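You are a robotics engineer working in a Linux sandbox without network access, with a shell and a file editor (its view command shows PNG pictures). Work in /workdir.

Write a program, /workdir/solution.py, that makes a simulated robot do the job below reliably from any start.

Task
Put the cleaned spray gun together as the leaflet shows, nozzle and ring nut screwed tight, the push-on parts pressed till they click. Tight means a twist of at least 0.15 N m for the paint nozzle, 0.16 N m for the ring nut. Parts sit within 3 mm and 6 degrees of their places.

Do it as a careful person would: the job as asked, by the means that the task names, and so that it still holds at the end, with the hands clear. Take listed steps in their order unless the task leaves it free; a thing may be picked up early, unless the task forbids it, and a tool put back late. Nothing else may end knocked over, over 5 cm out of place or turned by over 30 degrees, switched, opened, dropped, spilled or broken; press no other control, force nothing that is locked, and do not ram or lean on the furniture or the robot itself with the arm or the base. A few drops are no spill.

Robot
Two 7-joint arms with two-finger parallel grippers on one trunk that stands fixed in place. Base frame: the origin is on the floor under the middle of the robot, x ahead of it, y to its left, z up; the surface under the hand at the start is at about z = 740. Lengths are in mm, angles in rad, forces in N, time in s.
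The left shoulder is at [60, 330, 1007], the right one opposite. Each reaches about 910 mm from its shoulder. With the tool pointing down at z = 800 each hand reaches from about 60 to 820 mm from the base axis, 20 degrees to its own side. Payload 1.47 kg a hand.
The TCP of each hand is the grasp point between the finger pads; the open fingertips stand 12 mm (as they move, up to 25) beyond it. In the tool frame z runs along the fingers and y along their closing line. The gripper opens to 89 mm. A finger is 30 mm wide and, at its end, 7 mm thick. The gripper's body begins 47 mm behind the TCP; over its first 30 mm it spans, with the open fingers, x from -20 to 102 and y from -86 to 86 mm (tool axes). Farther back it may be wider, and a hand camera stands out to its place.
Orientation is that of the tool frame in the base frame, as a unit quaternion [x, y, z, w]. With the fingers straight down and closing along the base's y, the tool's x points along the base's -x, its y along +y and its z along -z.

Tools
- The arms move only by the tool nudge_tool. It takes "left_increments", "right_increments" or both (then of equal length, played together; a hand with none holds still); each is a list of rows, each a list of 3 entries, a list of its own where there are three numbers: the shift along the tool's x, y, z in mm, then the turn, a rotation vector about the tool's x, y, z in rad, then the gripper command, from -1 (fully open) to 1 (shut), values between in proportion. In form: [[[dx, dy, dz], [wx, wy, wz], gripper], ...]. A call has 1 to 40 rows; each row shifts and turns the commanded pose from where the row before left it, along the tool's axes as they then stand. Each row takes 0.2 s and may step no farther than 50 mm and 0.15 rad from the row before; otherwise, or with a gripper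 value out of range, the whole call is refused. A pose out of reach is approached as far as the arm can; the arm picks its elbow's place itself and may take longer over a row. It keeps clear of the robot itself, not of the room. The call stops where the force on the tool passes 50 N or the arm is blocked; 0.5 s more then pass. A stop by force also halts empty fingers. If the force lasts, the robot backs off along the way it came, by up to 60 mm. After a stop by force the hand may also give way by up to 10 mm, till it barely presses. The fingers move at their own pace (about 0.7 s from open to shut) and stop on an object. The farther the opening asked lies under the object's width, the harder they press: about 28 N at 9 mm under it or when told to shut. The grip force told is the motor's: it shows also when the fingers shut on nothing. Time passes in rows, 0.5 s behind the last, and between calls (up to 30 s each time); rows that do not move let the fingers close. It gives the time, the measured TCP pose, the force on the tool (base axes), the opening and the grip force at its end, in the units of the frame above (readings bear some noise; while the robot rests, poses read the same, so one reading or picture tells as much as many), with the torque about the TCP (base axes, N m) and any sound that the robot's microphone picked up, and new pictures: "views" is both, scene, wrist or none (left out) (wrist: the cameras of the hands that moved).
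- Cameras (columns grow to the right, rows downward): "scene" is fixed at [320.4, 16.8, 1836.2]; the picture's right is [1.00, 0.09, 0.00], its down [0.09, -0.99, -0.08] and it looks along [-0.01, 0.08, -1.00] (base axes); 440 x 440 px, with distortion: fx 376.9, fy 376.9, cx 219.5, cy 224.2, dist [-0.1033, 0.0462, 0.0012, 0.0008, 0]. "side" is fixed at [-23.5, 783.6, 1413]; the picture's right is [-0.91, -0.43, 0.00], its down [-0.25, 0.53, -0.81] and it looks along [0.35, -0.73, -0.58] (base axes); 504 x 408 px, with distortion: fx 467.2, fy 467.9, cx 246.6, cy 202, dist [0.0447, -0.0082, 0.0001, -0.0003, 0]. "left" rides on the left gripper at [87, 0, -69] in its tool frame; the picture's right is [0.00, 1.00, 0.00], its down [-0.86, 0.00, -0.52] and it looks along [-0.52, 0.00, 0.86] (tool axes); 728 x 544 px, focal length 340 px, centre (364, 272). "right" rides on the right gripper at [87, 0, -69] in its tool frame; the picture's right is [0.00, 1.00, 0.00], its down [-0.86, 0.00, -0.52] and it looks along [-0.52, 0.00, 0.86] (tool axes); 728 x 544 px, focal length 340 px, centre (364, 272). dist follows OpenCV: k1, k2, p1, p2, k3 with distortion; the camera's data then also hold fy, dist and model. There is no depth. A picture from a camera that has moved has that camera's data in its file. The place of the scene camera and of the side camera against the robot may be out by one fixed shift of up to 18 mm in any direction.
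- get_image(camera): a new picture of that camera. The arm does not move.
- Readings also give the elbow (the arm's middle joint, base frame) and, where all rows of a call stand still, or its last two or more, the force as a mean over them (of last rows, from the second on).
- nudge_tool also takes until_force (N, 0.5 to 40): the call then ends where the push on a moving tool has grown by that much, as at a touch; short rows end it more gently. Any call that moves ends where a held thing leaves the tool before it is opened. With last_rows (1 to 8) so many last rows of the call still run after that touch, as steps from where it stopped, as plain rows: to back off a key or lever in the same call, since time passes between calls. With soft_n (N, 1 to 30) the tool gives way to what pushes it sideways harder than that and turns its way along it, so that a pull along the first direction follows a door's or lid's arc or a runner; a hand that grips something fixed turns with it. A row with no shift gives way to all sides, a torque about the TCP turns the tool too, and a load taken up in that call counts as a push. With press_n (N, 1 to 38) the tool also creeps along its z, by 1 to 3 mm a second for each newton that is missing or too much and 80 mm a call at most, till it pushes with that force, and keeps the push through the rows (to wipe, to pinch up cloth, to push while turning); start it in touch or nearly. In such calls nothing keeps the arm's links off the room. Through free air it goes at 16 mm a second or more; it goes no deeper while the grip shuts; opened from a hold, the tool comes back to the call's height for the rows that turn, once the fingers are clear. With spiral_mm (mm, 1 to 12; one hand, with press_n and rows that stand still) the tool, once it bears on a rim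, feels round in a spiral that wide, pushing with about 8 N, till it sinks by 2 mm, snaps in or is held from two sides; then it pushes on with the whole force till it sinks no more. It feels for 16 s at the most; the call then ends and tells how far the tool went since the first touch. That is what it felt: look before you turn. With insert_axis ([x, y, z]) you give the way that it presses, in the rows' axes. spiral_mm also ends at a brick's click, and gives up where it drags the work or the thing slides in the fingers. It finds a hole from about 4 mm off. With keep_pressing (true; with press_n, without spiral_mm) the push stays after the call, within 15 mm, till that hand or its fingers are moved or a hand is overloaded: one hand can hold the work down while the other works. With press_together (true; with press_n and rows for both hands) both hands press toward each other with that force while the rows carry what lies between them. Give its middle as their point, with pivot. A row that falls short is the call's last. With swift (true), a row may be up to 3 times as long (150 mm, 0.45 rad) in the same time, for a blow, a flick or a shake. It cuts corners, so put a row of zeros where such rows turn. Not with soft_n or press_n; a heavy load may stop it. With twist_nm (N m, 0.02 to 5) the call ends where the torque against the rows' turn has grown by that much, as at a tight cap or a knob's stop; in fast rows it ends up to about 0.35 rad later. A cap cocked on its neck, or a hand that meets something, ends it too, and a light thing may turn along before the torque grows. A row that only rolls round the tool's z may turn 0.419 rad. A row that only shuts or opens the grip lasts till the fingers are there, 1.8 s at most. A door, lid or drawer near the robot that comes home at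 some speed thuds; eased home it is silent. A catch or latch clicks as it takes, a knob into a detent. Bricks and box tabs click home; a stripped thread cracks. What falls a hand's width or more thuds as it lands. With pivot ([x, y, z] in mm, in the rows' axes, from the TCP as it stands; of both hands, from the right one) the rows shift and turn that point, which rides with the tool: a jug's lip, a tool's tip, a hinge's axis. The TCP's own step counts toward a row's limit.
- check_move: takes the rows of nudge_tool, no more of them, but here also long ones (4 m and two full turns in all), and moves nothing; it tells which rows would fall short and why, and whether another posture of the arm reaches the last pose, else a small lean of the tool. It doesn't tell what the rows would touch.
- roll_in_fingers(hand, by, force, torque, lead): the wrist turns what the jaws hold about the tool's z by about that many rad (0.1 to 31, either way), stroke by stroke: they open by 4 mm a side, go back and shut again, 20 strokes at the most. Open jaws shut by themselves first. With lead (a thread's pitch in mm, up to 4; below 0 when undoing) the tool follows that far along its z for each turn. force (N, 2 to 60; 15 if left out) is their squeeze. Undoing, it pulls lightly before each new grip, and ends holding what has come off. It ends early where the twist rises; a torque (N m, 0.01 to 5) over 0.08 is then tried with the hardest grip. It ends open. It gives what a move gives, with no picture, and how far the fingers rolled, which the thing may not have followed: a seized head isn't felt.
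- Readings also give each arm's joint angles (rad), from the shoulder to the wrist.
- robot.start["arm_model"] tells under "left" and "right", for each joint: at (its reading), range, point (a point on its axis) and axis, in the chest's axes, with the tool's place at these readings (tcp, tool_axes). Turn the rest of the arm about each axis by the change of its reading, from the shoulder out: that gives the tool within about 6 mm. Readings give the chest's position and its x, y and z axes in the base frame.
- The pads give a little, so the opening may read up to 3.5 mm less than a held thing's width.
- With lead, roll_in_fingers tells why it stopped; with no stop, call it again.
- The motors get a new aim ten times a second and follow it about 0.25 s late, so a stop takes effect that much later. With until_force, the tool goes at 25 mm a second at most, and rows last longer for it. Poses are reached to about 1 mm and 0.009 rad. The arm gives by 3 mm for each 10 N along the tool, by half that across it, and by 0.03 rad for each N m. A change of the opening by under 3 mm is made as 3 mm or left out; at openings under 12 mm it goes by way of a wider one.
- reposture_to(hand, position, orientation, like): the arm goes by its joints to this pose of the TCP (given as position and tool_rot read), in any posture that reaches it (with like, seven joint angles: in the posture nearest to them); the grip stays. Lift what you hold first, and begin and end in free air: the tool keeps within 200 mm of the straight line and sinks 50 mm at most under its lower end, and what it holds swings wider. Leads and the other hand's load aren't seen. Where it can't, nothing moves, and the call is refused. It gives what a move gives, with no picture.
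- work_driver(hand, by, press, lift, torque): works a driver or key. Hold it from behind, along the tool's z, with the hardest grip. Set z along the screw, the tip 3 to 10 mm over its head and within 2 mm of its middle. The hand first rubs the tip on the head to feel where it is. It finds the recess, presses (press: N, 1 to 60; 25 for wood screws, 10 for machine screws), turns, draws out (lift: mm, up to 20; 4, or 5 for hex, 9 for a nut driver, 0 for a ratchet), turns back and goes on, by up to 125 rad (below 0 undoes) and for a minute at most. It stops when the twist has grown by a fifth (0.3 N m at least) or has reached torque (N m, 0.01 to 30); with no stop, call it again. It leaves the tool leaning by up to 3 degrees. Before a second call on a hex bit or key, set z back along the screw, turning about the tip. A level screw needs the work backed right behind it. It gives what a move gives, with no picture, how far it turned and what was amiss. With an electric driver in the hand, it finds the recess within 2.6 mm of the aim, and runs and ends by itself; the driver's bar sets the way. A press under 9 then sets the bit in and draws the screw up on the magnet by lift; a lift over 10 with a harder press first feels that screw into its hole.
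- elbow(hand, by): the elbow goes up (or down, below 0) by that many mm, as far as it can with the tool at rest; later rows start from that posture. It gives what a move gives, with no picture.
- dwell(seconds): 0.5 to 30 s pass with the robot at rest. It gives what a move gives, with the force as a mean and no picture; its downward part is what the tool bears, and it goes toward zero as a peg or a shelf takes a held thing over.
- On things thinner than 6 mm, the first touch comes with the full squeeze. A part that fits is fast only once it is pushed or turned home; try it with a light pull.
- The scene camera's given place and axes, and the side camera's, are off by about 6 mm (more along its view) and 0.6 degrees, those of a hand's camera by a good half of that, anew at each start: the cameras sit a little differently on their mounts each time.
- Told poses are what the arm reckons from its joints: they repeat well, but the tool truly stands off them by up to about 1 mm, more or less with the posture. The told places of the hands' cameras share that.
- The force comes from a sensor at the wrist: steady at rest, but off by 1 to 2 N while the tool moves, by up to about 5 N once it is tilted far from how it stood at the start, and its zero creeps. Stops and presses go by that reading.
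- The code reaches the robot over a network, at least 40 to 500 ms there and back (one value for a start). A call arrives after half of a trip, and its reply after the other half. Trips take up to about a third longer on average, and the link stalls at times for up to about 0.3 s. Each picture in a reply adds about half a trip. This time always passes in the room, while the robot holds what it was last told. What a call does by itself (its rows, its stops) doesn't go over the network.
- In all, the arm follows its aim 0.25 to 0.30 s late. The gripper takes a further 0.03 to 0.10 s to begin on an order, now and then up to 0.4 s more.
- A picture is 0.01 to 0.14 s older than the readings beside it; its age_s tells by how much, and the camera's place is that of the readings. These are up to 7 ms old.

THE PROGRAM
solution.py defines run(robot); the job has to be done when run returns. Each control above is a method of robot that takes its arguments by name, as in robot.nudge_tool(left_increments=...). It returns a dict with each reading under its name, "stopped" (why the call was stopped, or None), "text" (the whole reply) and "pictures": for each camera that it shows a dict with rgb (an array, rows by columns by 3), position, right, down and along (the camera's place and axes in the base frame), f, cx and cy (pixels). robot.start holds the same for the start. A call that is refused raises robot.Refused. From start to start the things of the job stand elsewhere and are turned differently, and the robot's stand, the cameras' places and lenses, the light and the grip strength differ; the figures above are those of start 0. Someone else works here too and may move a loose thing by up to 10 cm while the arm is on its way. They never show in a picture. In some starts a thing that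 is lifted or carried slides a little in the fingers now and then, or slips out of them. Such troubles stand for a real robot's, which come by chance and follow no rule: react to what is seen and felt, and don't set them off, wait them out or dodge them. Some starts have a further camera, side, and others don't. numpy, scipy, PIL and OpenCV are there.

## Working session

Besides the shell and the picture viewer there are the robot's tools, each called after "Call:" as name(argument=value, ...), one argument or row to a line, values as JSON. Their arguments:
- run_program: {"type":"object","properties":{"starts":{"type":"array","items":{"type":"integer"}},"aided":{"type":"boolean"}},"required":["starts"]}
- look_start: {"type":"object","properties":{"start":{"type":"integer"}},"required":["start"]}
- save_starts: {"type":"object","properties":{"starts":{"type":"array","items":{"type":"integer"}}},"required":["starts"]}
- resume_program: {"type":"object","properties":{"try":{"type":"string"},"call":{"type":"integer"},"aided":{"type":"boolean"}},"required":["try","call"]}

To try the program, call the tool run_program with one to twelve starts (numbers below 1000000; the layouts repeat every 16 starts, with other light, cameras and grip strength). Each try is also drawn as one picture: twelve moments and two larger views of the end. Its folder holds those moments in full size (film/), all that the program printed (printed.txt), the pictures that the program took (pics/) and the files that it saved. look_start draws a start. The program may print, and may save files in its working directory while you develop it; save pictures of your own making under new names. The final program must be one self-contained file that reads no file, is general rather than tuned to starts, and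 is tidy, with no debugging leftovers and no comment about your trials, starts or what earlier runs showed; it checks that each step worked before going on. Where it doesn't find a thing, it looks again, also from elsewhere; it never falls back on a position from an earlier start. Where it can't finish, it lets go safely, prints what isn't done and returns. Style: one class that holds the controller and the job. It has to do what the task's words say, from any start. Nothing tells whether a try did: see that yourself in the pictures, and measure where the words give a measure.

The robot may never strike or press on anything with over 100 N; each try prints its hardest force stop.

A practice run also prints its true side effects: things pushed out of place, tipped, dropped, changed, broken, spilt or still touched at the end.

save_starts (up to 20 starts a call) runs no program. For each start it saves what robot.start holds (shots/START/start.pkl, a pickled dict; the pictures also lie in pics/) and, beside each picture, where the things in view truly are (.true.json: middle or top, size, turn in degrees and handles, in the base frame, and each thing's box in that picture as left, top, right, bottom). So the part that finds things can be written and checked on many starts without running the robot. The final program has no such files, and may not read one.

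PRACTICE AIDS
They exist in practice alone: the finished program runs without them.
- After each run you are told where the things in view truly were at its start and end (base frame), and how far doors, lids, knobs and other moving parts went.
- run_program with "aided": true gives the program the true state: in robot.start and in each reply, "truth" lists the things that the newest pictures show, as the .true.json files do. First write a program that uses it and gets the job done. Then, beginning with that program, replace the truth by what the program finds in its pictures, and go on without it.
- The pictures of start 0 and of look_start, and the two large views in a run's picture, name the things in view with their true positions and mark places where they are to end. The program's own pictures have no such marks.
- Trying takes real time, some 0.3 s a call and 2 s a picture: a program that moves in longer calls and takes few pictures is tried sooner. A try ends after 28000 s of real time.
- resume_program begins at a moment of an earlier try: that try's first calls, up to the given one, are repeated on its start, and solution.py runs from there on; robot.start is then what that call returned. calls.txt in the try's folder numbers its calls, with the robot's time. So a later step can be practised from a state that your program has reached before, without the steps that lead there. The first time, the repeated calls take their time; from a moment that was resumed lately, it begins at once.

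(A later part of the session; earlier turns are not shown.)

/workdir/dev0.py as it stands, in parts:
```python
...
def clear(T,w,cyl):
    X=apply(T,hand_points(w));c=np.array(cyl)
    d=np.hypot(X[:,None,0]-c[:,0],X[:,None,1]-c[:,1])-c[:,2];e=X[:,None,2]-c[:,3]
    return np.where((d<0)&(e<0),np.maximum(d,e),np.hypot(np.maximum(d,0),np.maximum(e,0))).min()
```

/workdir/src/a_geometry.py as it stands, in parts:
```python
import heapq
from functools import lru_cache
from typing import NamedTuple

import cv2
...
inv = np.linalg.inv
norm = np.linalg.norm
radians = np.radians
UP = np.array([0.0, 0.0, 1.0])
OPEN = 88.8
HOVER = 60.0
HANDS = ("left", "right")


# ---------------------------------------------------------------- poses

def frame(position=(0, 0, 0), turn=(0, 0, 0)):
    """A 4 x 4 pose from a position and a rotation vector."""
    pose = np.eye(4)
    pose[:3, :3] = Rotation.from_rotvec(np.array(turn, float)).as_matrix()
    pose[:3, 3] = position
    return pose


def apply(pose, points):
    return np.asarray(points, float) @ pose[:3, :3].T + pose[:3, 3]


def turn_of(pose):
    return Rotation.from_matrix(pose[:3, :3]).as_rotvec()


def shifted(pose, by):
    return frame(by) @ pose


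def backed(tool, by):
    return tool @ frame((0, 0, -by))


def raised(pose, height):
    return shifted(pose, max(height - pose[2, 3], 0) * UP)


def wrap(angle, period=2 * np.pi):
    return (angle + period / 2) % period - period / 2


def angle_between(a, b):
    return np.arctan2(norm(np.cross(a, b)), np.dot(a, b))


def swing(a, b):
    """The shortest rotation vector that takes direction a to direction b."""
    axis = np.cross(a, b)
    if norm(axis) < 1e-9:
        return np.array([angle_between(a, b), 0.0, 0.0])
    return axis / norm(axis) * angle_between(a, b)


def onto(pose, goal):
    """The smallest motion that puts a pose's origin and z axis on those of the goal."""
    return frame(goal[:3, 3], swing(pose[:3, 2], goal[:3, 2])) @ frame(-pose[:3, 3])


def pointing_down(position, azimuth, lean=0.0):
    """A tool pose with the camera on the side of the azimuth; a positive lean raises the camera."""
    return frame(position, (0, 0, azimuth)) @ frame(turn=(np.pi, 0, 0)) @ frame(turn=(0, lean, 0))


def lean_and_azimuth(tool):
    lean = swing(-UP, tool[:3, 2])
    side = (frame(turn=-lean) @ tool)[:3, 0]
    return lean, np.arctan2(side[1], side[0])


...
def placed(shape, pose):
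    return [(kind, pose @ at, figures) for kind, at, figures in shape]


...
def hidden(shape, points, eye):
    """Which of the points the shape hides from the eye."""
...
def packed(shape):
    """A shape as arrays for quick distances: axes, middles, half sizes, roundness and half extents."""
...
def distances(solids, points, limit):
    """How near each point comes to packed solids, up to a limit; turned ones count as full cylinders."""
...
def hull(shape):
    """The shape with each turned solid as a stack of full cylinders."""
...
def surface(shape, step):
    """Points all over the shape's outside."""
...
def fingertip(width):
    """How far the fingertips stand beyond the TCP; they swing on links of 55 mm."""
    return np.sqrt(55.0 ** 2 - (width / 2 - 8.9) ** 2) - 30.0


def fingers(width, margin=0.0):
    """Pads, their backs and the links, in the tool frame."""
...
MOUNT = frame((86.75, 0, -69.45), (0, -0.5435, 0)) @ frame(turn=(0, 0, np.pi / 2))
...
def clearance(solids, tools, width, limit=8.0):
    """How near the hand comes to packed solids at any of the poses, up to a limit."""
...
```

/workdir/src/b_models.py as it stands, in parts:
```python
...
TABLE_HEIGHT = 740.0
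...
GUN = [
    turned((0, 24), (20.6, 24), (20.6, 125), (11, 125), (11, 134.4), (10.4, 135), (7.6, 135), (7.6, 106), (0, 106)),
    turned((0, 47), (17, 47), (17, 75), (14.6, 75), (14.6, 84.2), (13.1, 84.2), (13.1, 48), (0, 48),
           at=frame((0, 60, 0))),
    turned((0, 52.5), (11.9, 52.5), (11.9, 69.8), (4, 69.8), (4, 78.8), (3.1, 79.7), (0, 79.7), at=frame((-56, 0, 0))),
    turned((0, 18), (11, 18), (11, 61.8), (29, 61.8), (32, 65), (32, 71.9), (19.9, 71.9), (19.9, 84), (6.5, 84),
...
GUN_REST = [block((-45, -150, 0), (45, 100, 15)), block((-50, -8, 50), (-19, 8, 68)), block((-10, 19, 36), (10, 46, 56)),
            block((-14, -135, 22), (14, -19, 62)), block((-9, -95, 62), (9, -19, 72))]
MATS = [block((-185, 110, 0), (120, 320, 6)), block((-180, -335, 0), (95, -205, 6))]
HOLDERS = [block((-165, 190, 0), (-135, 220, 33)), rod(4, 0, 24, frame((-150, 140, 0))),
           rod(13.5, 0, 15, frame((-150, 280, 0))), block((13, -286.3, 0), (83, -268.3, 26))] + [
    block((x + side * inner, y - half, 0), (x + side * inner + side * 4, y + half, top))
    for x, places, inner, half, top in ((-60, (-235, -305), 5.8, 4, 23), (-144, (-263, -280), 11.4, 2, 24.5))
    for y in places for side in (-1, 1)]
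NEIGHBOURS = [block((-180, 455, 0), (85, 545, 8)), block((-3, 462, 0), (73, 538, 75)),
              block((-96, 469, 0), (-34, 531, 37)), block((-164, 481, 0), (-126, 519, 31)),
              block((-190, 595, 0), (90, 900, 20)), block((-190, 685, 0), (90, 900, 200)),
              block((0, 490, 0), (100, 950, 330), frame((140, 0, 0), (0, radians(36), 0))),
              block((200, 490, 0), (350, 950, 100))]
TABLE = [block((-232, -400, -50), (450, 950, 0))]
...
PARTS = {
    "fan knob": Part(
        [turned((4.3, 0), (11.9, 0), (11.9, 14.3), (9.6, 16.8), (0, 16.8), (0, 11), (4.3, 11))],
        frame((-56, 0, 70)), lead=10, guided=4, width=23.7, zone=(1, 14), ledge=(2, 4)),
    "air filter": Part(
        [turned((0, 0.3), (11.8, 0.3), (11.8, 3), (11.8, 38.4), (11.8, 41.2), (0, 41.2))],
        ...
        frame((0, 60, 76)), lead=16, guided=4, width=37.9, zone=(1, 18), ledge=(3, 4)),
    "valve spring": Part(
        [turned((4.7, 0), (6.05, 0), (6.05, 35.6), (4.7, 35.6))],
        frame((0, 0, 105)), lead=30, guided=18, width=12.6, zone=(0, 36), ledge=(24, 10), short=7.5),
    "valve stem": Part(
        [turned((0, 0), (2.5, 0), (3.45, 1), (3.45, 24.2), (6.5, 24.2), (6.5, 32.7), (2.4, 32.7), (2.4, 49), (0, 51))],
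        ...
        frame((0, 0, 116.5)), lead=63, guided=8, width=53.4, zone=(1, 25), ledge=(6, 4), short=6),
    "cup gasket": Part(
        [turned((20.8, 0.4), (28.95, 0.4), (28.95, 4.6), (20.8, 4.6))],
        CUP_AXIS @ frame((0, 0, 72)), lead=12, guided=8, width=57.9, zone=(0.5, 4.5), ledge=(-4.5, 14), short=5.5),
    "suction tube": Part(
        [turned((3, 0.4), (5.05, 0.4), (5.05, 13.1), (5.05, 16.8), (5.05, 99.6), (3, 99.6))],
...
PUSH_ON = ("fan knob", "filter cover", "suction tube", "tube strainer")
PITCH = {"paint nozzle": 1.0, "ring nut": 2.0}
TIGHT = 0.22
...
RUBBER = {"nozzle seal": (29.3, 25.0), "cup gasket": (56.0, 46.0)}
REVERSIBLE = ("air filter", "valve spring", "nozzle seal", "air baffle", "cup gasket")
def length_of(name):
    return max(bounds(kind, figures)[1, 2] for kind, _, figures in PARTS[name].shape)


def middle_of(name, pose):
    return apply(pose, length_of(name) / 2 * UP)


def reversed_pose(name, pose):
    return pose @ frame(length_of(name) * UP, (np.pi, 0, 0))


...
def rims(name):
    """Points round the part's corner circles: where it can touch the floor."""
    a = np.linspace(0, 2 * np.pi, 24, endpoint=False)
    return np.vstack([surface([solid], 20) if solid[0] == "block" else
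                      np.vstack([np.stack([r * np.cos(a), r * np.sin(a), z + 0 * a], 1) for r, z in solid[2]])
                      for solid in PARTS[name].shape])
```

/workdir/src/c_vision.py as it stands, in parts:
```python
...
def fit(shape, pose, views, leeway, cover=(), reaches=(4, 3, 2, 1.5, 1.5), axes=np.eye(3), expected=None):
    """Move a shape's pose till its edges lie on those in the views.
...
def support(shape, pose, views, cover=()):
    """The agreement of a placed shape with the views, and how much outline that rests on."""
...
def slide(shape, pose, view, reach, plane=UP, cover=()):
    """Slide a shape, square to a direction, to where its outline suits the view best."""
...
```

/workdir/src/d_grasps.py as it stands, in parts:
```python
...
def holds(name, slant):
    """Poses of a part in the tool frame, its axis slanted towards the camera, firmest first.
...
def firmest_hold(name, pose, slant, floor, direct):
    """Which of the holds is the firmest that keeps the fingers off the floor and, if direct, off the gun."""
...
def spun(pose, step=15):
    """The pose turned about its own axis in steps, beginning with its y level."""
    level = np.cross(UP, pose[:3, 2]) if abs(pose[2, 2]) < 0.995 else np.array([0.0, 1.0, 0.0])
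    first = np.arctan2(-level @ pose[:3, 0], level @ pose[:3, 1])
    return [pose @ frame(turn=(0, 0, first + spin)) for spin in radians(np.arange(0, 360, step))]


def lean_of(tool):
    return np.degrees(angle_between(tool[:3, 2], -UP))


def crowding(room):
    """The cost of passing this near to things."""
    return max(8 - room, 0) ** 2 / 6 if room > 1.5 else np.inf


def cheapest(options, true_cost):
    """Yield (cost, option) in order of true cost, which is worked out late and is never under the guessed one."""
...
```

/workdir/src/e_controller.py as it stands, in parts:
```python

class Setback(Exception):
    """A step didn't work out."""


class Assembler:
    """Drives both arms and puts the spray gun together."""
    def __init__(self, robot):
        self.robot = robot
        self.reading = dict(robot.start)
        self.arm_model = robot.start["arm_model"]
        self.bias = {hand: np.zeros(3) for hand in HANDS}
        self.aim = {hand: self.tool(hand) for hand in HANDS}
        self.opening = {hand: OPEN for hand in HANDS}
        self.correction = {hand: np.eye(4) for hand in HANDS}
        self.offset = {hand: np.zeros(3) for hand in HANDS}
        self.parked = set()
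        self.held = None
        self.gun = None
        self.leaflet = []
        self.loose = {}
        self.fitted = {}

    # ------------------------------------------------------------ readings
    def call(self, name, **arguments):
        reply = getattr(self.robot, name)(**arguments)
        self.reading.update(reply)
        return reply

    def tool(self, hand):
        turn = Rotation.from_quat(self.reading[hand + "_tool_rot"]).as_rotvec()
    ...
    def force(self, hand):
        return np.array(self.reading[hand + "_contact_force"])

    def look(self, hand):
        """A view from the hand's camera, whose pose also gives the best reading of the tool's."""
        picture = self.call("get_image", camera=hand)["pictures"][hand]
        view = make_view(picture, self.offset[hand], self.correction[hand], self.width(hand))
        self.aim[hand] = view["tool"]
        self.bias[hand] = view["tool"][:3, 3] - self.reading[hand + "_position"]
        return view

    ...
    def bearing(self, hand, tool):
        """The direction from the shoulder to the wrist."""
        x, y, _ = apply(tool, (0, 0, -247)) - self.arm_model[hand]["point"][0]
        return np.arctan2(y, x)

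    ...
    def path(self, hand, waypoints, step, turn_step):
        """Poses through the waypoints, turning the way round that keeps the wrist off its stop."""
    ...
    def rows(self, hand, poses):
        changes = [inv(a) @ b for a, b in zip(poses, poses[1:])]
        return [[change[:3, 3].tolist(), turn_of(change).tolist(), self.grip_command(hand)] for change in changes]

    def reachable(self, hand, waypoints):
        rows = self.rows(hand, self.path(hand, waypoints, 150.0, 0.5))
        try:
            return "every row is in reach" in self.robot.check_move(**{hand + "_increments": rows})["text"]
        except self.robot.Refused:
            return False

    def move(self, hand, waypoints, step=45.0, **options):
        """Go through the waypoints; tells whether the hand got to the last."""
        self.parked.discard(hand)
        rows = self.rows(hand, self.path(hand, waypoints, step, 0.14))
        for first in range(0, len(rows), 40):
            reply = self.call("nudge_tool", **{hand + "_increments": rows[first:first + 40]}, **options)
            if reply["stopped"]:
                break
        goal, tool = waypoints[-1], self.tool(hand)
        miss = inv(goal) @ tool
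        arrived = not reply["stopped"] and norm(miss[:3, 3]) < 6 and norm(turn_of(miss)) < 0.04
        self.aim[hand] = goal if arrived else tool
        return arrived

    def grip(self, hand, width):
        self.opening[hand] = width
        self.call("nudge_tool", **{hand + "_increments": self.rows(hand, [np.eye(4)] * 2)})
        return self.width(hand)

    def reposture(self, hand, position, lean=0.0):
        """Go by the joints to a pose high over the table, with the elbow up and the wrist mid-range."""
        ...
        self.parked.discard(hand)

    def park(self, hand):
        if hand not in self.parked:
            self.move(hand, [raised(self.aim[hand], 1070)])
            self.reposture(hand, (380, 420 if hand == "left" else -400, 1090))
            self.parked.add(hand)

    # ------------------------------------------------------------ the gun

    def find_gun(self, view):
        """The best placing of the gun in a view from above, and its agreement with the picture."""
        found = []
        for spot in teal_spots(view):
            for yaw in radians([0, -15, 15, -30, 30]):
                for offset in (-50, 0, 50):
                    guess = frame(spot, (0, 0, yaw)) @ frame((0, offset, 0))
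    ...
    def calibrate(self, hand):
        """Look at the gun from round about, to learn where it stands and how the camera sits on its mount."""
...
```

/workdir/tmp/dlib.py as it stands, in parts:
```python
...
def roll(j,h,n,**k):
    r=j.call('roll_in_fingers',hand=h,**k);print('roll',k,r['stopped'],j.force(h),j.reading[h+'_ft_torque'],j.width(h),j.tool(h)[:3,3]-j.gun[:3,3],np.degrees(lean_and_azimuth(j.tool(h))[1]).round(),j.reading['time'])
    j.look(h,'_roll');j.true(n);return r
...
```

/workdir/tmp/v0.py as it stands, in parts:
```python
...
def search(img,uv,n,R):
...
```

View /workdir/tmp/a.png

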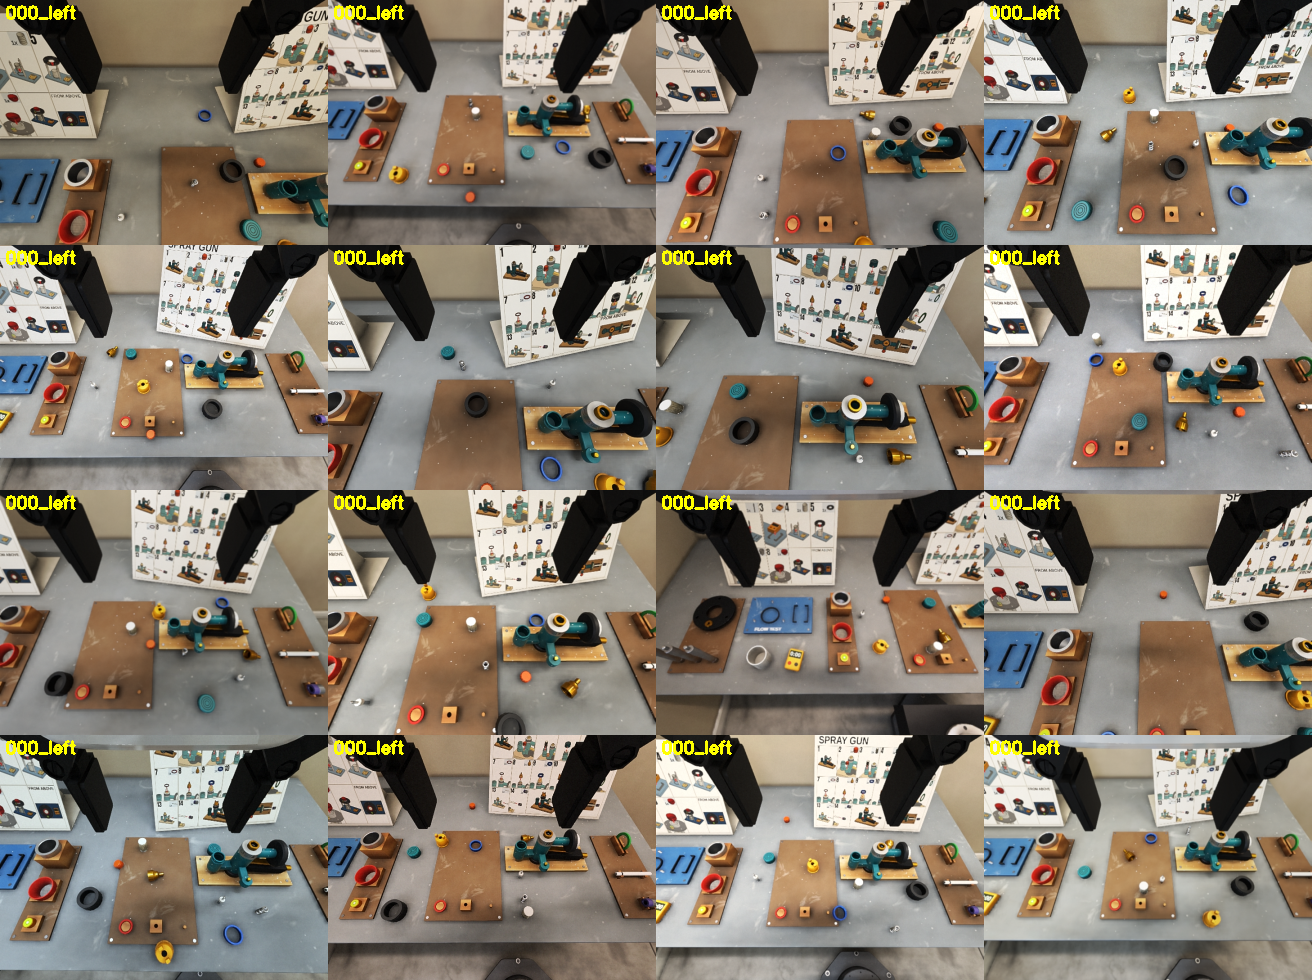

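```bash
cd /workdir && python3 - <<'EOF'
s=open('src/e_controller.py').read()
a=s.index("    # ------------------------------------------------------------ the gun")
gunpart=s[a:]
s=s[:a].rstrip('\n')+'\n'
s=s.replace('''        self.held = None
        self.gun = None
        self.leaflet = []
        self.loose = {}
        self.fitted = {}
''','''        self.hand = "left"      # the hand at work
        self.hold = None
        self.clicked = False
        self.gun = None
        self.leaflet = []
        self.loose = {}         # poses of the parts on the bench
        self.strayed = {}       # where the missing ones were last known
        self.trusted = set()    # the ones that were missed, but found in their old place
        self.fitted = {}        # poses of the parts on the gun
        self.done = []
''')
s=s.replace('''        self.reading.update(reply)
        return reply
''','''        self.reading.update(reply)
        self.clicked |= any(sound in str(reply.get("heard")) for sound in ("snap", "click"))
        return reply
''')
s=s.replace('''    def grip(self, hand, width):''','''    def shift(self, hand, by):
        """One step of the commanded pose, which the hand needn't follow; tells whether it ran to its end."""
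        poses = self.aim[hand], shifted(self.aim[hand], by)
        stopped = self.call("nudge_tool", **{hand + "_increments": self.rows(hand, poses)})["stopped"]
        self.aim[hand] = self.tool(hand) if stopped else poses[1]
        return not stopped

    def grip(self, hand, width):''')
s=s.replace('''class Setback(Exception):''','''class Hold(NamedTuple):
    """A part in the fingers; poses are in the tool frame."""
    name: str
    pose: np.ndarray
    seen: np.ndarray    # as a picture alone gives it, less surely along the line of sight
    score: float        # how well that picture agreed


class Setback(Exception):''')
open('src/e_controller.py','w').write(s)
open('src/f_bench.py','w').write('\n'+gunpart)
EOF
git init -q 2>/dev/null; rm -rf .git
mv src/f_planning.py src/h_planning.py; mv src/g_handling.py src/i_handling.py
cat > src/h_planning.py <<'EOF'

    # ------------------------------------------------------------ planning

    def floor(self):
        return placed(TABLE + MATS + HOLDERS + GUN_REST[:1], self.gun)

    def obstacles(self, without=None):
        shape = placed(hull(GUN[:4]) + GUN_REST[1:] + NEIGHBOURS, self.gun) + self.leaflet
        for name, pose in {**self.loose, **self.fitted}.items():
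            if name != without:
                shape += placed(hull(PARTS[name].shape), pose)
        return shape

    def awkwardness(self, hand, tool):
        """A cost for a leaning tool, a wrist near its stop and a reach across to the other side."""
        lean = lean_of(tool)
        twist = np.degrees(abs(wrap(lean_and_azimuth(tool)[1] - self.bearing(hand, tool))))
        across = tool[1, 3] * (-1 if hand == "left" else 1)
        return lean / 12 + (lean / 35) ** 2 + twist / 300 + (max(twist - 110, 0) / 25) ** 2 + max(across + 50, 0) / 150

    def seatings(self, hand, name, held):
        """Yield (cost, tool pose) for letting go of a held part on the gun, cheapest first."""
        part = PARTS[name]
        seat = self.gun @ part.seat @ frame((0, 0, part.short))
        poses = [seat, seat @ frame(turn=(0, 0, np.pi))] if name == "air cap" else spun(seat)
        tools = [pose @ inv(held) for pose in poses]
        solids = packed(self.obstacles(name) + self.floor())

        def cost(tool):
            way = [shifted(tool, back * seat[:3, 2]) for back in (5, part.lead + 15)] + [backed(tool, RETREAT)]
            return crowding(clearance(solids, way, part.width + 8)), tool

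        return cheapest([(self.awkwardness(hand, tool), tool) for tool in tools if lean_of(tool) < 100], cost)

    def free_spot(self, name):
        """A level place on the bench with room all round."""
        spots = apply(self.gun, [(x, y, 0) for x in range(-160, 121, 20) for y in range(-180, 401, 20)])
        circle = np.array([(np.cos(a), np.sin(a), 0) for a in np.arange(0, 6.2, 0.52)]) * (length_of(name) / 2 + 25)
        around = (spots[:, None] + circle + 40 * UP).reshape(-1, 3)
        heights = 40 - distances(packed(self.floor()), around, 45).reshape(len(spots), -1)
        room = distances(packed(self.obstacles(name) + placed(HOLDERS, self.gun)), spots + 20 * UP, 90)
        best = (room - 50 * np.ptp(heights, axis=1) - 0.03 * norm(spots - self.gun[:3, 3], axis=1)).argmax()
        return spots[best] + heights[best].max() * UP

    def layings(self, hand, name, held, spot):
        """Yield (cost, tool pose) for setting a held part down at a spot, as near to its seat's bearing as may be."""
        part = PARTS[name]
        radius, length = norm(rims(name)[:, :2], axis=1).max(), length_of(name)
        poses = [frame(spot + radius * UP, (0, 0, yaw)) @ frame(turn=(np.pi / 2, 0, 0)) @ frame(-length / 2 * UP)
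                 for yaw in radians(np.arange(0, 360, 45))] if name not in RUBBER else []
        poses += [frame(spot)] if length < 3 * radius else []
        options = []
        for pose in poses:
            turn = angle_between(pose[:3, 2], (self.gun @ part.seat)[:3, 2])
            tools = [turned_pose @ inv(held) for turned_pose in spun(pose)]
            options += [(self.awkwardness(hand, tool) + 2 * turn, tool) for tool in tools if tool[2, 2] < -0.45]
        solids, floor = packed(self.obstacles(name)), packed(self.floor())

        def cost(tool):
            if clearance(floor, [shifted(tool, UP)], part.width + 6) < 0:
                return np.inf, None
            return crowding(clearance(solids, [tool, backed(tool, RETREAT)], part.width + 10)), tool

        return cheapest(options, cost)

    def grasps(self, name, direct):
        """Yield (cost, (hand, grasp, hold, goal)) for a loose part, best first; goal: on the gun if direct."""
        part, pose = PARTS[name], self.loose[name]
        shape = self.obstacles(name)
        solids, floor, everything = packed(shape), packed(self.floor()), packed(shape + self.floor())
        middle, spot = middle_of(name, pose)[None], None if direct else self.free_spot(name)

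        @lru_cache(None)
        def onward(hand, slant, index):
            held = holds(name, slant)[0][index]
            goals = self.seatings(hand, name, held) if direct else self.layings(hand, name, held, spot)
            return next(goals, (np.inf, None))

        def cost(option):
            hand, slant, turned_pose = option
            index = firmest_hold(name, turned_pose, slant, everything, direct)
            if index is None:
                return np.inf, None
            held, firmness = holds(name, slant)[0][index], holds(name, slant)[1][index]
            tool = turned_pose @ inv(held)
            hover = backed(tool, HOVER)
            way = [backed(tool, by) for by in (0, 20, 40)] + [shifted(hover, up * UP) for up in (0, 40, 80, 140)]
            way += [shifted(tool, up * UP) for up in (25, 60, 100)]
            extra = crowding(clearance(solids, way, part.width + 10))
            if extra == np.inf or clearance(floor, [backed(tool, 4)], part.width + 10) < 1:
                return np.inf, None
            extra += 8 * (1 - firmness) + 3 * hidden(shape, middle, (hover @ MOUNT)[:3, 3])[0]
            return extra + onward(hand, slant, index)[0], (hand, tool, held, onward(hand, slant, index)[1])

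        options = []
        for way_up in [pose, reversed_pose(name, pose)] if name in REVERSIBLE else [pose]:
            for slant in range(-90, 91, 15) if direct else range(-180, 180, 15):
                for turned_pose in spun(way_up):
                    tool = turned_pose @ inv(holds(name, slant)[0][0])
                    if lean_of(tool) < 50:
                        options += [(self.awkwardness(hand, tool), (hand, slant, turned_pose)) for hand in HANDS]
        return cheapest(options, cost)

    def plan_pick(self, name):
        """The hand, its pose and its hold for taking a part, and whether that hold can put it on the gun."""
        for direct, limit in ((True, 16), (False, 30), (True, 40)):
            for cost, (hand, tool, held, goal) in islice(self.grasps(name, direct), 25):
                if cost > limit:
                    break
                self.take_over(hand)
                hover = backed(tool, HOVER)
                if self.reachable(hand, [raised(hover, HIGH), hover, tool, raised(tool, HIGH), raised(goal, HIGH), goal]):
                    return hand, tool, held, direct
        raise Setback("there is no way to take it")

    def route(self, hand, goal):
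        """Waypoints to a goal, by the lowest height at which the hand and its load clear everything."""
        start, hold = self.aim[hand], self.hold
        solids = packed(self.obstacles() + self.floor())
        load = apply(hold.pose, surface(PARTS[hold.name].shape, 6)) if hold else np.zeros((1, 3))

        def room(tool):
            return clearance(solids, [tool], self.width(hand), distances(solids, apply(tool, load), 15).min())

        needed = min(room(start), room(goal)) - 1
        for height in TABLE_HEIGHT + np.arange(135, 340, 25):
            waypoints = [raised(start, height), raised(goal, height), goal]
            if all(room(tool) >= needed for tool in self.path(hand, waypoints, 25, 0.2)):
                break
        return waypoints

    def take_over(self, hand):
        """Give the work to a hand, and get the other out of its way."""
        self.park(HANDS[hand == "left"])
        self.hand = hand

    def go(self, hand, waypoints):
        """Move through free air, slowly with a rubber ring."""
        if not self.move(hand, waypoints, 15 if self.hold and self.hold.name in RUBBER else 40):
            raise Setback("the hand didn't get there")

    def travel(self, hand, goal):
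        self.take_over(hand)
        self.go(hand, self.route(hand, goal))
EOF
cat > src/i_handling.py <<'EOF'

    # ------------------------------------------------------------ taking and holding

    def pick(self, name):
        """Take a loose part; tells whether the hold is one that can put it on the gun."""
        part = PARTS[name]
        hand, tool, held, direct = self.plan_pick(name)
        pose = planned = self.loose[name] = tool @ held
        views = [self.overlook(hand, middle_of(name, pose))]
        self.watch(views[0], name)
        self.grip(hand, part.width + 10)
        for back in (HOVER, 25):
            (self.travel if back == HOVER else self.go)(hand, *(
                [backed(tool, back)] if back == HOVER else [[backed(tool, back)]]))
            views.append(self.look(hand))
            self.watch(views[-1], name)
            self.loose[name] = self.locate(name, pose, views)[0]
            tool, pose = onto(pose, self.loose[name]) @ tool, self.loose[name]
            if norm(pose[:3, 3] - planned[:3, 3]) > 5 or angle_between(pose[:3, 2], planned[:3, 2]) > 0.15:
                raise Setback("it doesn't lie as planned")
        if not self.move(hand, [tool], 4, until_force=3):
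            self.strayed[name] = self.loose.pop(name)
            raise Setback("the fingers met something")
        self.close_on(hand, name)
        self.go(hand, [shifted(self.aim[hand], 40 * UP)])
        self.held_in(self.look(hand))
        return direct

    def close_on(self, hand, name):
        """Grip a part and see how it sits, while the floor still vouches for its height."""
        part = PARTS[name]
        expected = inv(self.tool(hand)) @ self.loose[name]
        for width in RUBBER[name][:1] if name in RUBBER else (part.width - 3, 0):
            self.grip(hand, width)
        view = self.look(hand)
        middle, axis = apply(expected, np.mean(part.zone) * UP) * (1, 0, 1), expected[:3, 2]
        expected = frame(middle, swing(axis, axis * (1, 0, 1))) @ frame(turn=turn_of(expected))
        expected = expected @ frame(-np.mean(part.zone) * UP)
        cover = self.cover(name)
        pose = fit(part.shape, view["tool"] @ expected, [view], (1, 0.5, 0.05, 0.005, 0.005, 0.02), cover,
                   axes=view["tool"][:3, :3])
        pose = inv(view["tool"]) @ pose
        self.hold = Hold(name, pose, *self.in_fingers(name, pose, view, cover))
        del self.loose[name]
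        self.held_in(view)

    def in_fingers(self, name, guess, view, cover=()):
        """A held part's pose in the tool frame as one view gives it, and the view's support for that."""
        shape, axes = PARTS[name].shape, view["tool"][:3, :3]
        spin = 0.1 if name == "air cap" else 0.02
        pose = slide(shape, view["tool"] @ guess, view, 10, axes[:, 0], cover)[0]
        pose = fit(shape, pose, [view], (3, 0.5, 3, 0.01, 0.15, spin), cover, (5, 4, 3, 2, 1.5, 1.5), axes,
                   view["tool"] @ guess)
        return inv(view["tool"]) @ pose, support(shape, pose, [view], cover)[0]

    def held_in(self, view):
        """Where the held part is; follows it if it has slid in the fingers, and gives it up if it has left them."""
        hold, width = self.hold, self.width(self.hand)
        name, part, cover = hold.name, PARTS[hold.name], self.cover(hold.name)
        seen, score = self.in_fingers(name, hold.seen, view, cover)
        if score < 0.75 * hold.score:
            grip = apply(hold.seen, np.mean(part.zone) * UP)
            guesses = [frame(grip + (x, 0, z), (0, turn, 0)) @ frame(-grip) @ hold.seen
                       for x in (-8, 0, 8) for z in (-8, 0, 8, 16) for turn in radians(np.arange(-75, 76, 15))]
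            slid = [slide(part.shape, view["tool"] @ guess, view, 14, view["tool"][:3, 0], cover) for guess in guesses]
            fits = [self.in_fingers(name, inv(view["tool"]) @ pose, view, cover)
                    for pose, _ in sorted(slid, key=lambda item: -item[1])[:4]]
            seen, score = max(fits + [(seen, score + 0.03)], key=lambda item: item[1])
        if width < part.width - 4 and name not in RUBBER or score < 0.55 * hold.score and name in RUBBER:
            self.strayed[name], self.hold = view["tool"] @ hold.pose, None
            raise Setback("it isn't in the fingers")
        ends = np.outer((0, length_of(name)), UP)
        moved = apply(seen, ends) - apply(hold.seen, ends)
        sight = apply(seen, ends) - MOUNT[:3, 3]
        across = norm(np.cross(moved, sight), axis=1) / norm(sight, axis=1)
        if across.max() > 0.6 or norm(moved, axis=1).max() > 2.5 or angle_between(seen[:3, 2], hold.seen[:3, 2]) > 0.06:
            self.hold = Hold(name, seen @ inv(hold.seen) @ hold.pose, seen, hold.score)
        return view["tool"] @ self.hold.pose

    def let_go(self, hand):
        """Open the fingers and draw back; gives the pose in which the part was left."""
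        name, pose = self.hold.name, self.tool(hand) @ self.hold.pose
        self.grip(hand, max(PARTS[name].width, self.width(hand)) + 9)
        self.hold, self.strayed[name] = None, pose
        self.move(hand, [backed(self.aim[hand], RETREAT)], 15)
        return pose

    def lay_down(self, hand):
        """Set the held part down on a free spot."""
        name = self.hold.name
        spot = self.free_spot(name)
        ways = (tool for _, tool in islice(self.layings(hand, name, self.hold.pose, spot), 12)
                if self.reachable(hand, self.route(hand, tool)))
        tool = next(ways, frame(spot + 30 * UP) @ frame(turn=turn_of(self.aim[hand])))
        self.travel(hand, shifted(tool, 25 * UP))
        pose = self.held_in(self.look(hand))
        gap = min(apply(pose, rims(name))[:, 2].min() - spot[2], 60)
        self.move(hand, [shifted(self.aim[hand], -(gap + (-1 if name in RUBBER else 15)) * UP)], 1.5, until_force=3)
        self.let_go(hand)

    # ------------------------------------------------------------ putting on

    def seat_in(self, view, name, load):
        """The seat of a part as a view shows the gun; the stem's is wherever the spring has come to stand."""
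        shape, cover = list(GUN), placed(GUN_REST, self.gun) + load
        for other, pose in self.fitted.items():
            if other == "suction tube":
                shape += placed(PARTS[other].shape, PARTS[other].seat)
            else:
                cover += placed(PARTS[other].shape, pose)
        gun = fit(shape, self.gun, [view], (1, 1, 0.2, 0.002, 0.002, 0.002), cover, (4, 3, 2, 1.5))
        seat = gun @ PARTS[name].seat
        if name == "valve stem":
            top = apply(self.fitted["valve spring"], length_of("valve spring") * UP)
            seat = shifted(seat, (top - self.gun[:3, 3]) * (1, 1, 0))
        return seat

    def bring(self, hand):
        """Carry the held part to its seat's axis and line it up there; gives the seat."""
        name, part = self.hold.name, PARTS[self.hold.name]
        axis = (self.gun @ part.seat)[:3, 2]
        for _, tool in islice(self.seatings(hand, name, self.hold.pose), 12):
            goal = shifted(tool, (part.lead + 16 - part.short) * axis)
            if self.reachable(hand, self.route(hand, goal) + [tool]):
                break
        else:
            self.lay_down(hand)
            raise Setback("it can't be put on as it is held")
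        planned = self.hold.pose
        self.travel(hand, goal)
        for _ in range(5):
            view = self.look(hand)
            pose = self.held_in(view)
            if angle_between(planned[:3, 2], self.hold.pose[:3, 2]) > 0.2:
                raise Setback("it has turned in the fingers")
            seat = self.seat_in(view, name, placed(part.shape, pose))
            goal = seat @ frame((0, 0, part.lead + 4))
            correction = onto(pose, goal)
            if name == "air cap":
                yaw = wrap(turn_of(inv(goal) @ correction @ pose)[2], np.pi)
                correction = goal @ frame(turn=-yaw * UP) @ inv(goal) @ correction
            self.go(hand, [correction @ self.aim[hand]])
            if norm(goal[:3, 3] - pose[:3, 3]) < 1.0:
                break
        return seat

    def height(self, hand, seat):
        """How far the held part is over its seat."""
        return (inv(seat) @ self.tool(hand) @ self.hold.pose)[2, 3]

    def insert(self, hand, seat):
        """Lead the held part in till it bears, feeling for the way where it lands on a rim."""
        name, part, axis = self.hold.name, PARTS[self.hold.name], seat[:3, 2]
        depth = self.height(hand, seat) - (part.short if name in RUBBER else part.short - 2)
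        self.move(hand, [shifted(self.aim[hand], -depth * axis)], 1.0, until_force=2.5)
        self.held_in(self.look(hand))
        if self.height(hand, seat) > part.guided and name not in RUBBER:
            self.call("nudge_tool", **{hand + "_increments": self.rows(hand, [np.eye(4)] * 3)}, press_n=10,
                      spiral_mm=3, insert_axis=(-axis @ self.aim[hand][:3, :3]).tolist())
            self.held_in(self.look(hand))
        if self.height(hand, seat) > part.guided:
            self.move(hand, [shifted(self.aim[hand], (part.lead + 16 - self.height(hand, seat)) * axis)], 5)
            raise Setback("it doesn't go on")

    def push(self, hand, way, force):
        """Push along a direction, step by step, till a click or the force is reached, and ease off."""
        start, at, unloaded = self.aim[hand], self.tool(hand)[:3, 3], self.force(hand)
        gone = 0.0
        for _ in range(25):
            if self.clicked or (unloaded - self.force(hand)) @ way > force or gone > 9 or not self.shift(hand, 1.3 * way):
                break
            gone = (self.tool(hand)[:3, 3] - at) @ way
        self.move(hand, [shifted(start, (gone - 0.5) * way)], 5)

    def put_on(self, hand):
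        """Put the held part on the gun and see that it sits there."""
        name, part = self.hold.name, PARTS[self.hold.name]
        self.clicked = False
        seat = self.bring(hand)
        self.insert(hand, seat)
        if name in PUSH_ON and abs(seat[2, 2]) < 0.5:
            self.push(hand, -seat[:3, 2], 26)
        left = self.let_go(hand)
        self.check_seat(name, self.look(hand), part.guided if name in PUSH_ON or name in PITCH else 2.5, left)

    def check_seat(self, name, view, leeway, left=None):
        """See that a part is on its seat, or no more than the leeway over it; gives how far over it is."""
        part, cover = PARTS[name], self.cover(name)
        leeway = part.guided if name == "cup gasket" and left is not None else leeway
        seat = self.seat_in(view, name, placed(part.shape, self.gun @ part.seat))
        play = 1.5 if name in ("air filter", "valve spring", "valve stem") else 0.4
        fits = []
        for height in np.arange(0, part.guided + 6, 3.0):
            guess = seat @ frame((0, 0, height))
            pose = fit(part.shape, guess, [view], (play, play, 3, 0.04, 0.04, 0.1), cover, axes=seat[:3, :3])
            fits.append((pose, support(part.shape, pose, [view], cover)[0] - 0.003 * height))
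        pose, score = max(fits, key=lambda item: item[1])
        miss = inv(seat) @ pose
        height, tilt = middle_of(name, miss)[2] - length_of(name) / 2, np.degrees(angle_between(miss[:3, 2], UP))
        print('  seat', name, 'score %.2f height %.1f tilt %.1f' % (score, height, tilt), miss[:2, 3], 'yaw', np.degrees(turn_of(miss)[2]).round(1))
        self.fitted.pop(name, None)
        if score < 0.25 or not -2.5 < height < leeway or tilt > (8 if play > 1 else 5):
            self.strayed[name] = pose
            raise Setback("it doesn't sit in its place")
        self.strayed.pop(name, None)
        self.fitted[name] = self.gun @ part.seat @ inv(self.gun @ part.seat) @ pose
        return height

    # ------------------------------------------------------------ making fast

    def over_seat(self, hand, name, height, width):
        """A tool pose whose fingers end at a height on the part's axis; beside a level axis they hang down."""
        seat = self.gun @ PARTS[name].seat
        point, axis = apply(seat, height * UP), seat[:3, 2]
        if axis[2] < 0.5:
            return pointing_down(point + 15 * axis + (fingertip(width) - 7) * UP, np.arctan2(axis[1], axis[0]))
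        solids = packed(self.obstacles(name))
        tools = [pointing_down(point + fingertip(width) * UP, azimuth) for azimuth in radians(np.arange(0, 360, 15))]
        return min(tools, key=lambda tool: self.awkwardness(hand, tool)
                   + min(crowding(clearance(solids, [shifted(tool, 3 * UP)], width)), 99))

    def press(self, hand, name, width, force):
        """Press a part home with the fingers."""
        axis = (self.gun @ PARTS[name].seat)[:3, 2]
        tool = self.over_seat(hand, name, length_of(name) + PARTS[name].guided + 3, width)
        self.grip(hand, width)
        self.travel(hand, tool)
        self.look(hand)
        self.move(hand, [tool, shifted(tool, -(PARTS[name].guided + 5) * axis)], 1.0, until_force=2.5)
        self.push(hand, -axis, force)
        self.move(hand, [shifted(self.aim[hand], 6 * axis)], 5)
        self.move(hand, [backed(self.aim[hand], RETREAT)], 15)
        self.grip(hand, max(width, PARTS[name].width + 9))

    def screw(self, hand, name):
        """Turn a threaded part down till it is tight."""
        part, pitch = PARTS[name], PITCH[name]
        height = (inv(self.gun @ part.seat) @ self.fitted[name])[2, 3]
        tool = self.over_seat(hand, name, height + max(part.ledge[0], 1.5), part.width + 14)
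        tool = shifted(tool, (fingertip(part.width) - fingertip(part.width + 14)) * UP)
        self.grip(hand, part.width + 14)
        self.travel(hand, backed(tool, RETREAT))
        seat = self.seat_in(self.look(hand), name, [])
        self.go(hand, [shifted(tool, seat[:3, 3] - (self.gun @ part.seat)[:3, 3])])
        tight = False
        for _ in range(3):
            reply = self.call("roll_in_fingers", hand=hand, by=14, force=15, torque=TIGHT, lead=pitch)
            tight = "rose to the torque" in str(reply["stopped"])
            if reply["stopped"]:
                break
        self.look(hand)
        self.opening[hand] = part.width + 14
        self.move(hand, [backed(self.aim[hand], RETREAT)], 15)
        if not tight:
            raise Setback("it doesn't get tight")

    def make_fast(self, hand, name):
        """Click, screw or smooth a part home, as its kind asks."""
        if name in PUSH_ON:
            if not self.clicked:
                self.press(hand, name, 0, 32)
            if not self.clicked:
                raise Setback("it doesn't click")
        elif name in PITCH:
            self.screw(hand, name)
        elif name == "cup gasket":
            self.press(hand, name, RUBBER[name][1], 5)
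        else:
            return
        self.check_seat(name, self.look(hand), 2.0)
EOF
cat > src/j_job.py <<'EOF'

    # ------------------------------------------------------------ the job

    def set_up(self):
        """Find the gun, learn how both cameras sit, and look the bench over."""
        self.take_over("left")
        self.grip("left", OPEN)
        for position in ((420, 100), (420, -50), (420, 300), (520, 100)):
            self.reposture("left", (*position, 1060), LOOKING)
            view = self.look("left")
            self.gun, score = self.find_gun(view)
            if score > 0.3:
                break
        else:
            raise Setback("the gun isn't in sight")
        for hand in HANDS:
            self.take_over(hand)
            self.go(hand, [pointing_down(self.gun[:3, 3] + 320 * UP, 0)])
            gun = self.calibrate(hand)
            if hand == "left":
                self.gun = gun
                self.find_leaflet(dict(view, pose=view["told"] @ self.correction[hand]))
            else:
                self.offset[hand] = self.gun[:3, 3] - gun[:3, 3]
        self.strayed = {name: None for name in PARTS}
        self.search()

    def regroup(self, name):
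        """After a setback: see whether the hand still has the part, and lift it clear."""
        hand = self.hand
        try:
            view = self.look(hand)
            if self.hold:
                self.held_in(view)
        except Setback:
            self.grip(hand, max(self.width(hand), PARTS[name].width) + 9)
        if not self.hold and self.aim[hand][2, 3] < HIGH:
            self.move(hand, [backed(self.aim[hand], 30)], 15)

    def mount(self, name):
        """Get one part onto the gun and fast, trying anew after each setback."""
        self.trusted.clear()
        setback = None
        for _ in range(ATTEMPTS):
            try:
                if name not in self.fitted and not self.hold:
                    self.search(name)
                if name not in self.fitted and not self.hold and not self.pick(name):
                    self.lay_down(self.hand)
                    continue
                if name not in self.fitted:
                    self.put_on(self.hand)
                self.make_fast(self.hand, name)
                return
            except Setback as error:
                setback = error
                print('SETBACK', name, error)
                self.regroup(name)
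        raise Setback(f"{name}: {setback}")

    def stand_clear(self):
        """Set down what is still held and take both hands away."""
        if self.hold:
            try:
                self.lay_down(self.hand)
            except Setback:
                self.regroup(self.hold.name if self.hold else next(iter(PARTS)))
        for hand in (self.hand, HANDS[self.hand == "left"]):
            self.park(hand)

    def assemble(self):
        try:
            self.set_up()
            for name in PARTS:
                self.mount(name)
                self.done.append(name)
            print("The spray gun is put together.")
        except (Setback, self.robot.Refused) as error:
            print(f"Stopped ({error}). Not done: {', '.join(name for name in PARTS if name not in self.done)}.")
        self.stand_clear()
EOF
cat > src/z_run.py <<'EOF'


def run(robot):
    Assembler(robot).assemble()
EOF
python3 - <<'EOF'
import re
p='/workdir/src/a_geometry.py';s=open(p).read()
s=s.replace("from functools import lru_cache\n","from functools import lru_cache\nfrom itertools import islice\n")
s=s.replace('''OPEN = 88.8
HOVER = 60.0
HANDS = ("left", "right")
''','''HANDS = ("left", "right")
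OPEN = 88.8
HOVER = 60.0        # how far short of a grasp the hand stops to look
RETREAT = 45.0      # how far it draws back from a part
HIGH = 970.0        # a height of the TCP at which it clears the gun
LOOKING = 0.54      # the lean at which its camera looks straight down
ATTEMPTS = 10
''')
open(p,'w').write(s)
p='/workdir/src/d_grasps.py';s=open(p).read()
s=s.replace("if room > 1.5 else np.inf","if room > 1 else np.inf")
open(p,'w').write(s)
p='/workdir/src/i_handling.py';s=open(p).read()
s=s.replace('''        for back in (HOVER, 25):
            (self.travel if back == HOVER else self.go)(hand, *(
                [backed(tool, back)] if back == HOVER else [[backed(tool, back)]]))
            views.append''','''        for back in (HOVER, 25):
            self.go(hand, self.route(hand, backed(tool, back)) if back == HOVER else [backed(tool, back)])
            views.append''')
s=s.replace("self.fitted[name] = self.gun @ part.seat @ inv(self.gun @ part.seat) @ pose","self.fitted[name] = pose")
open(p,'w').write(s)
EOF
```

```text
(no output)
```

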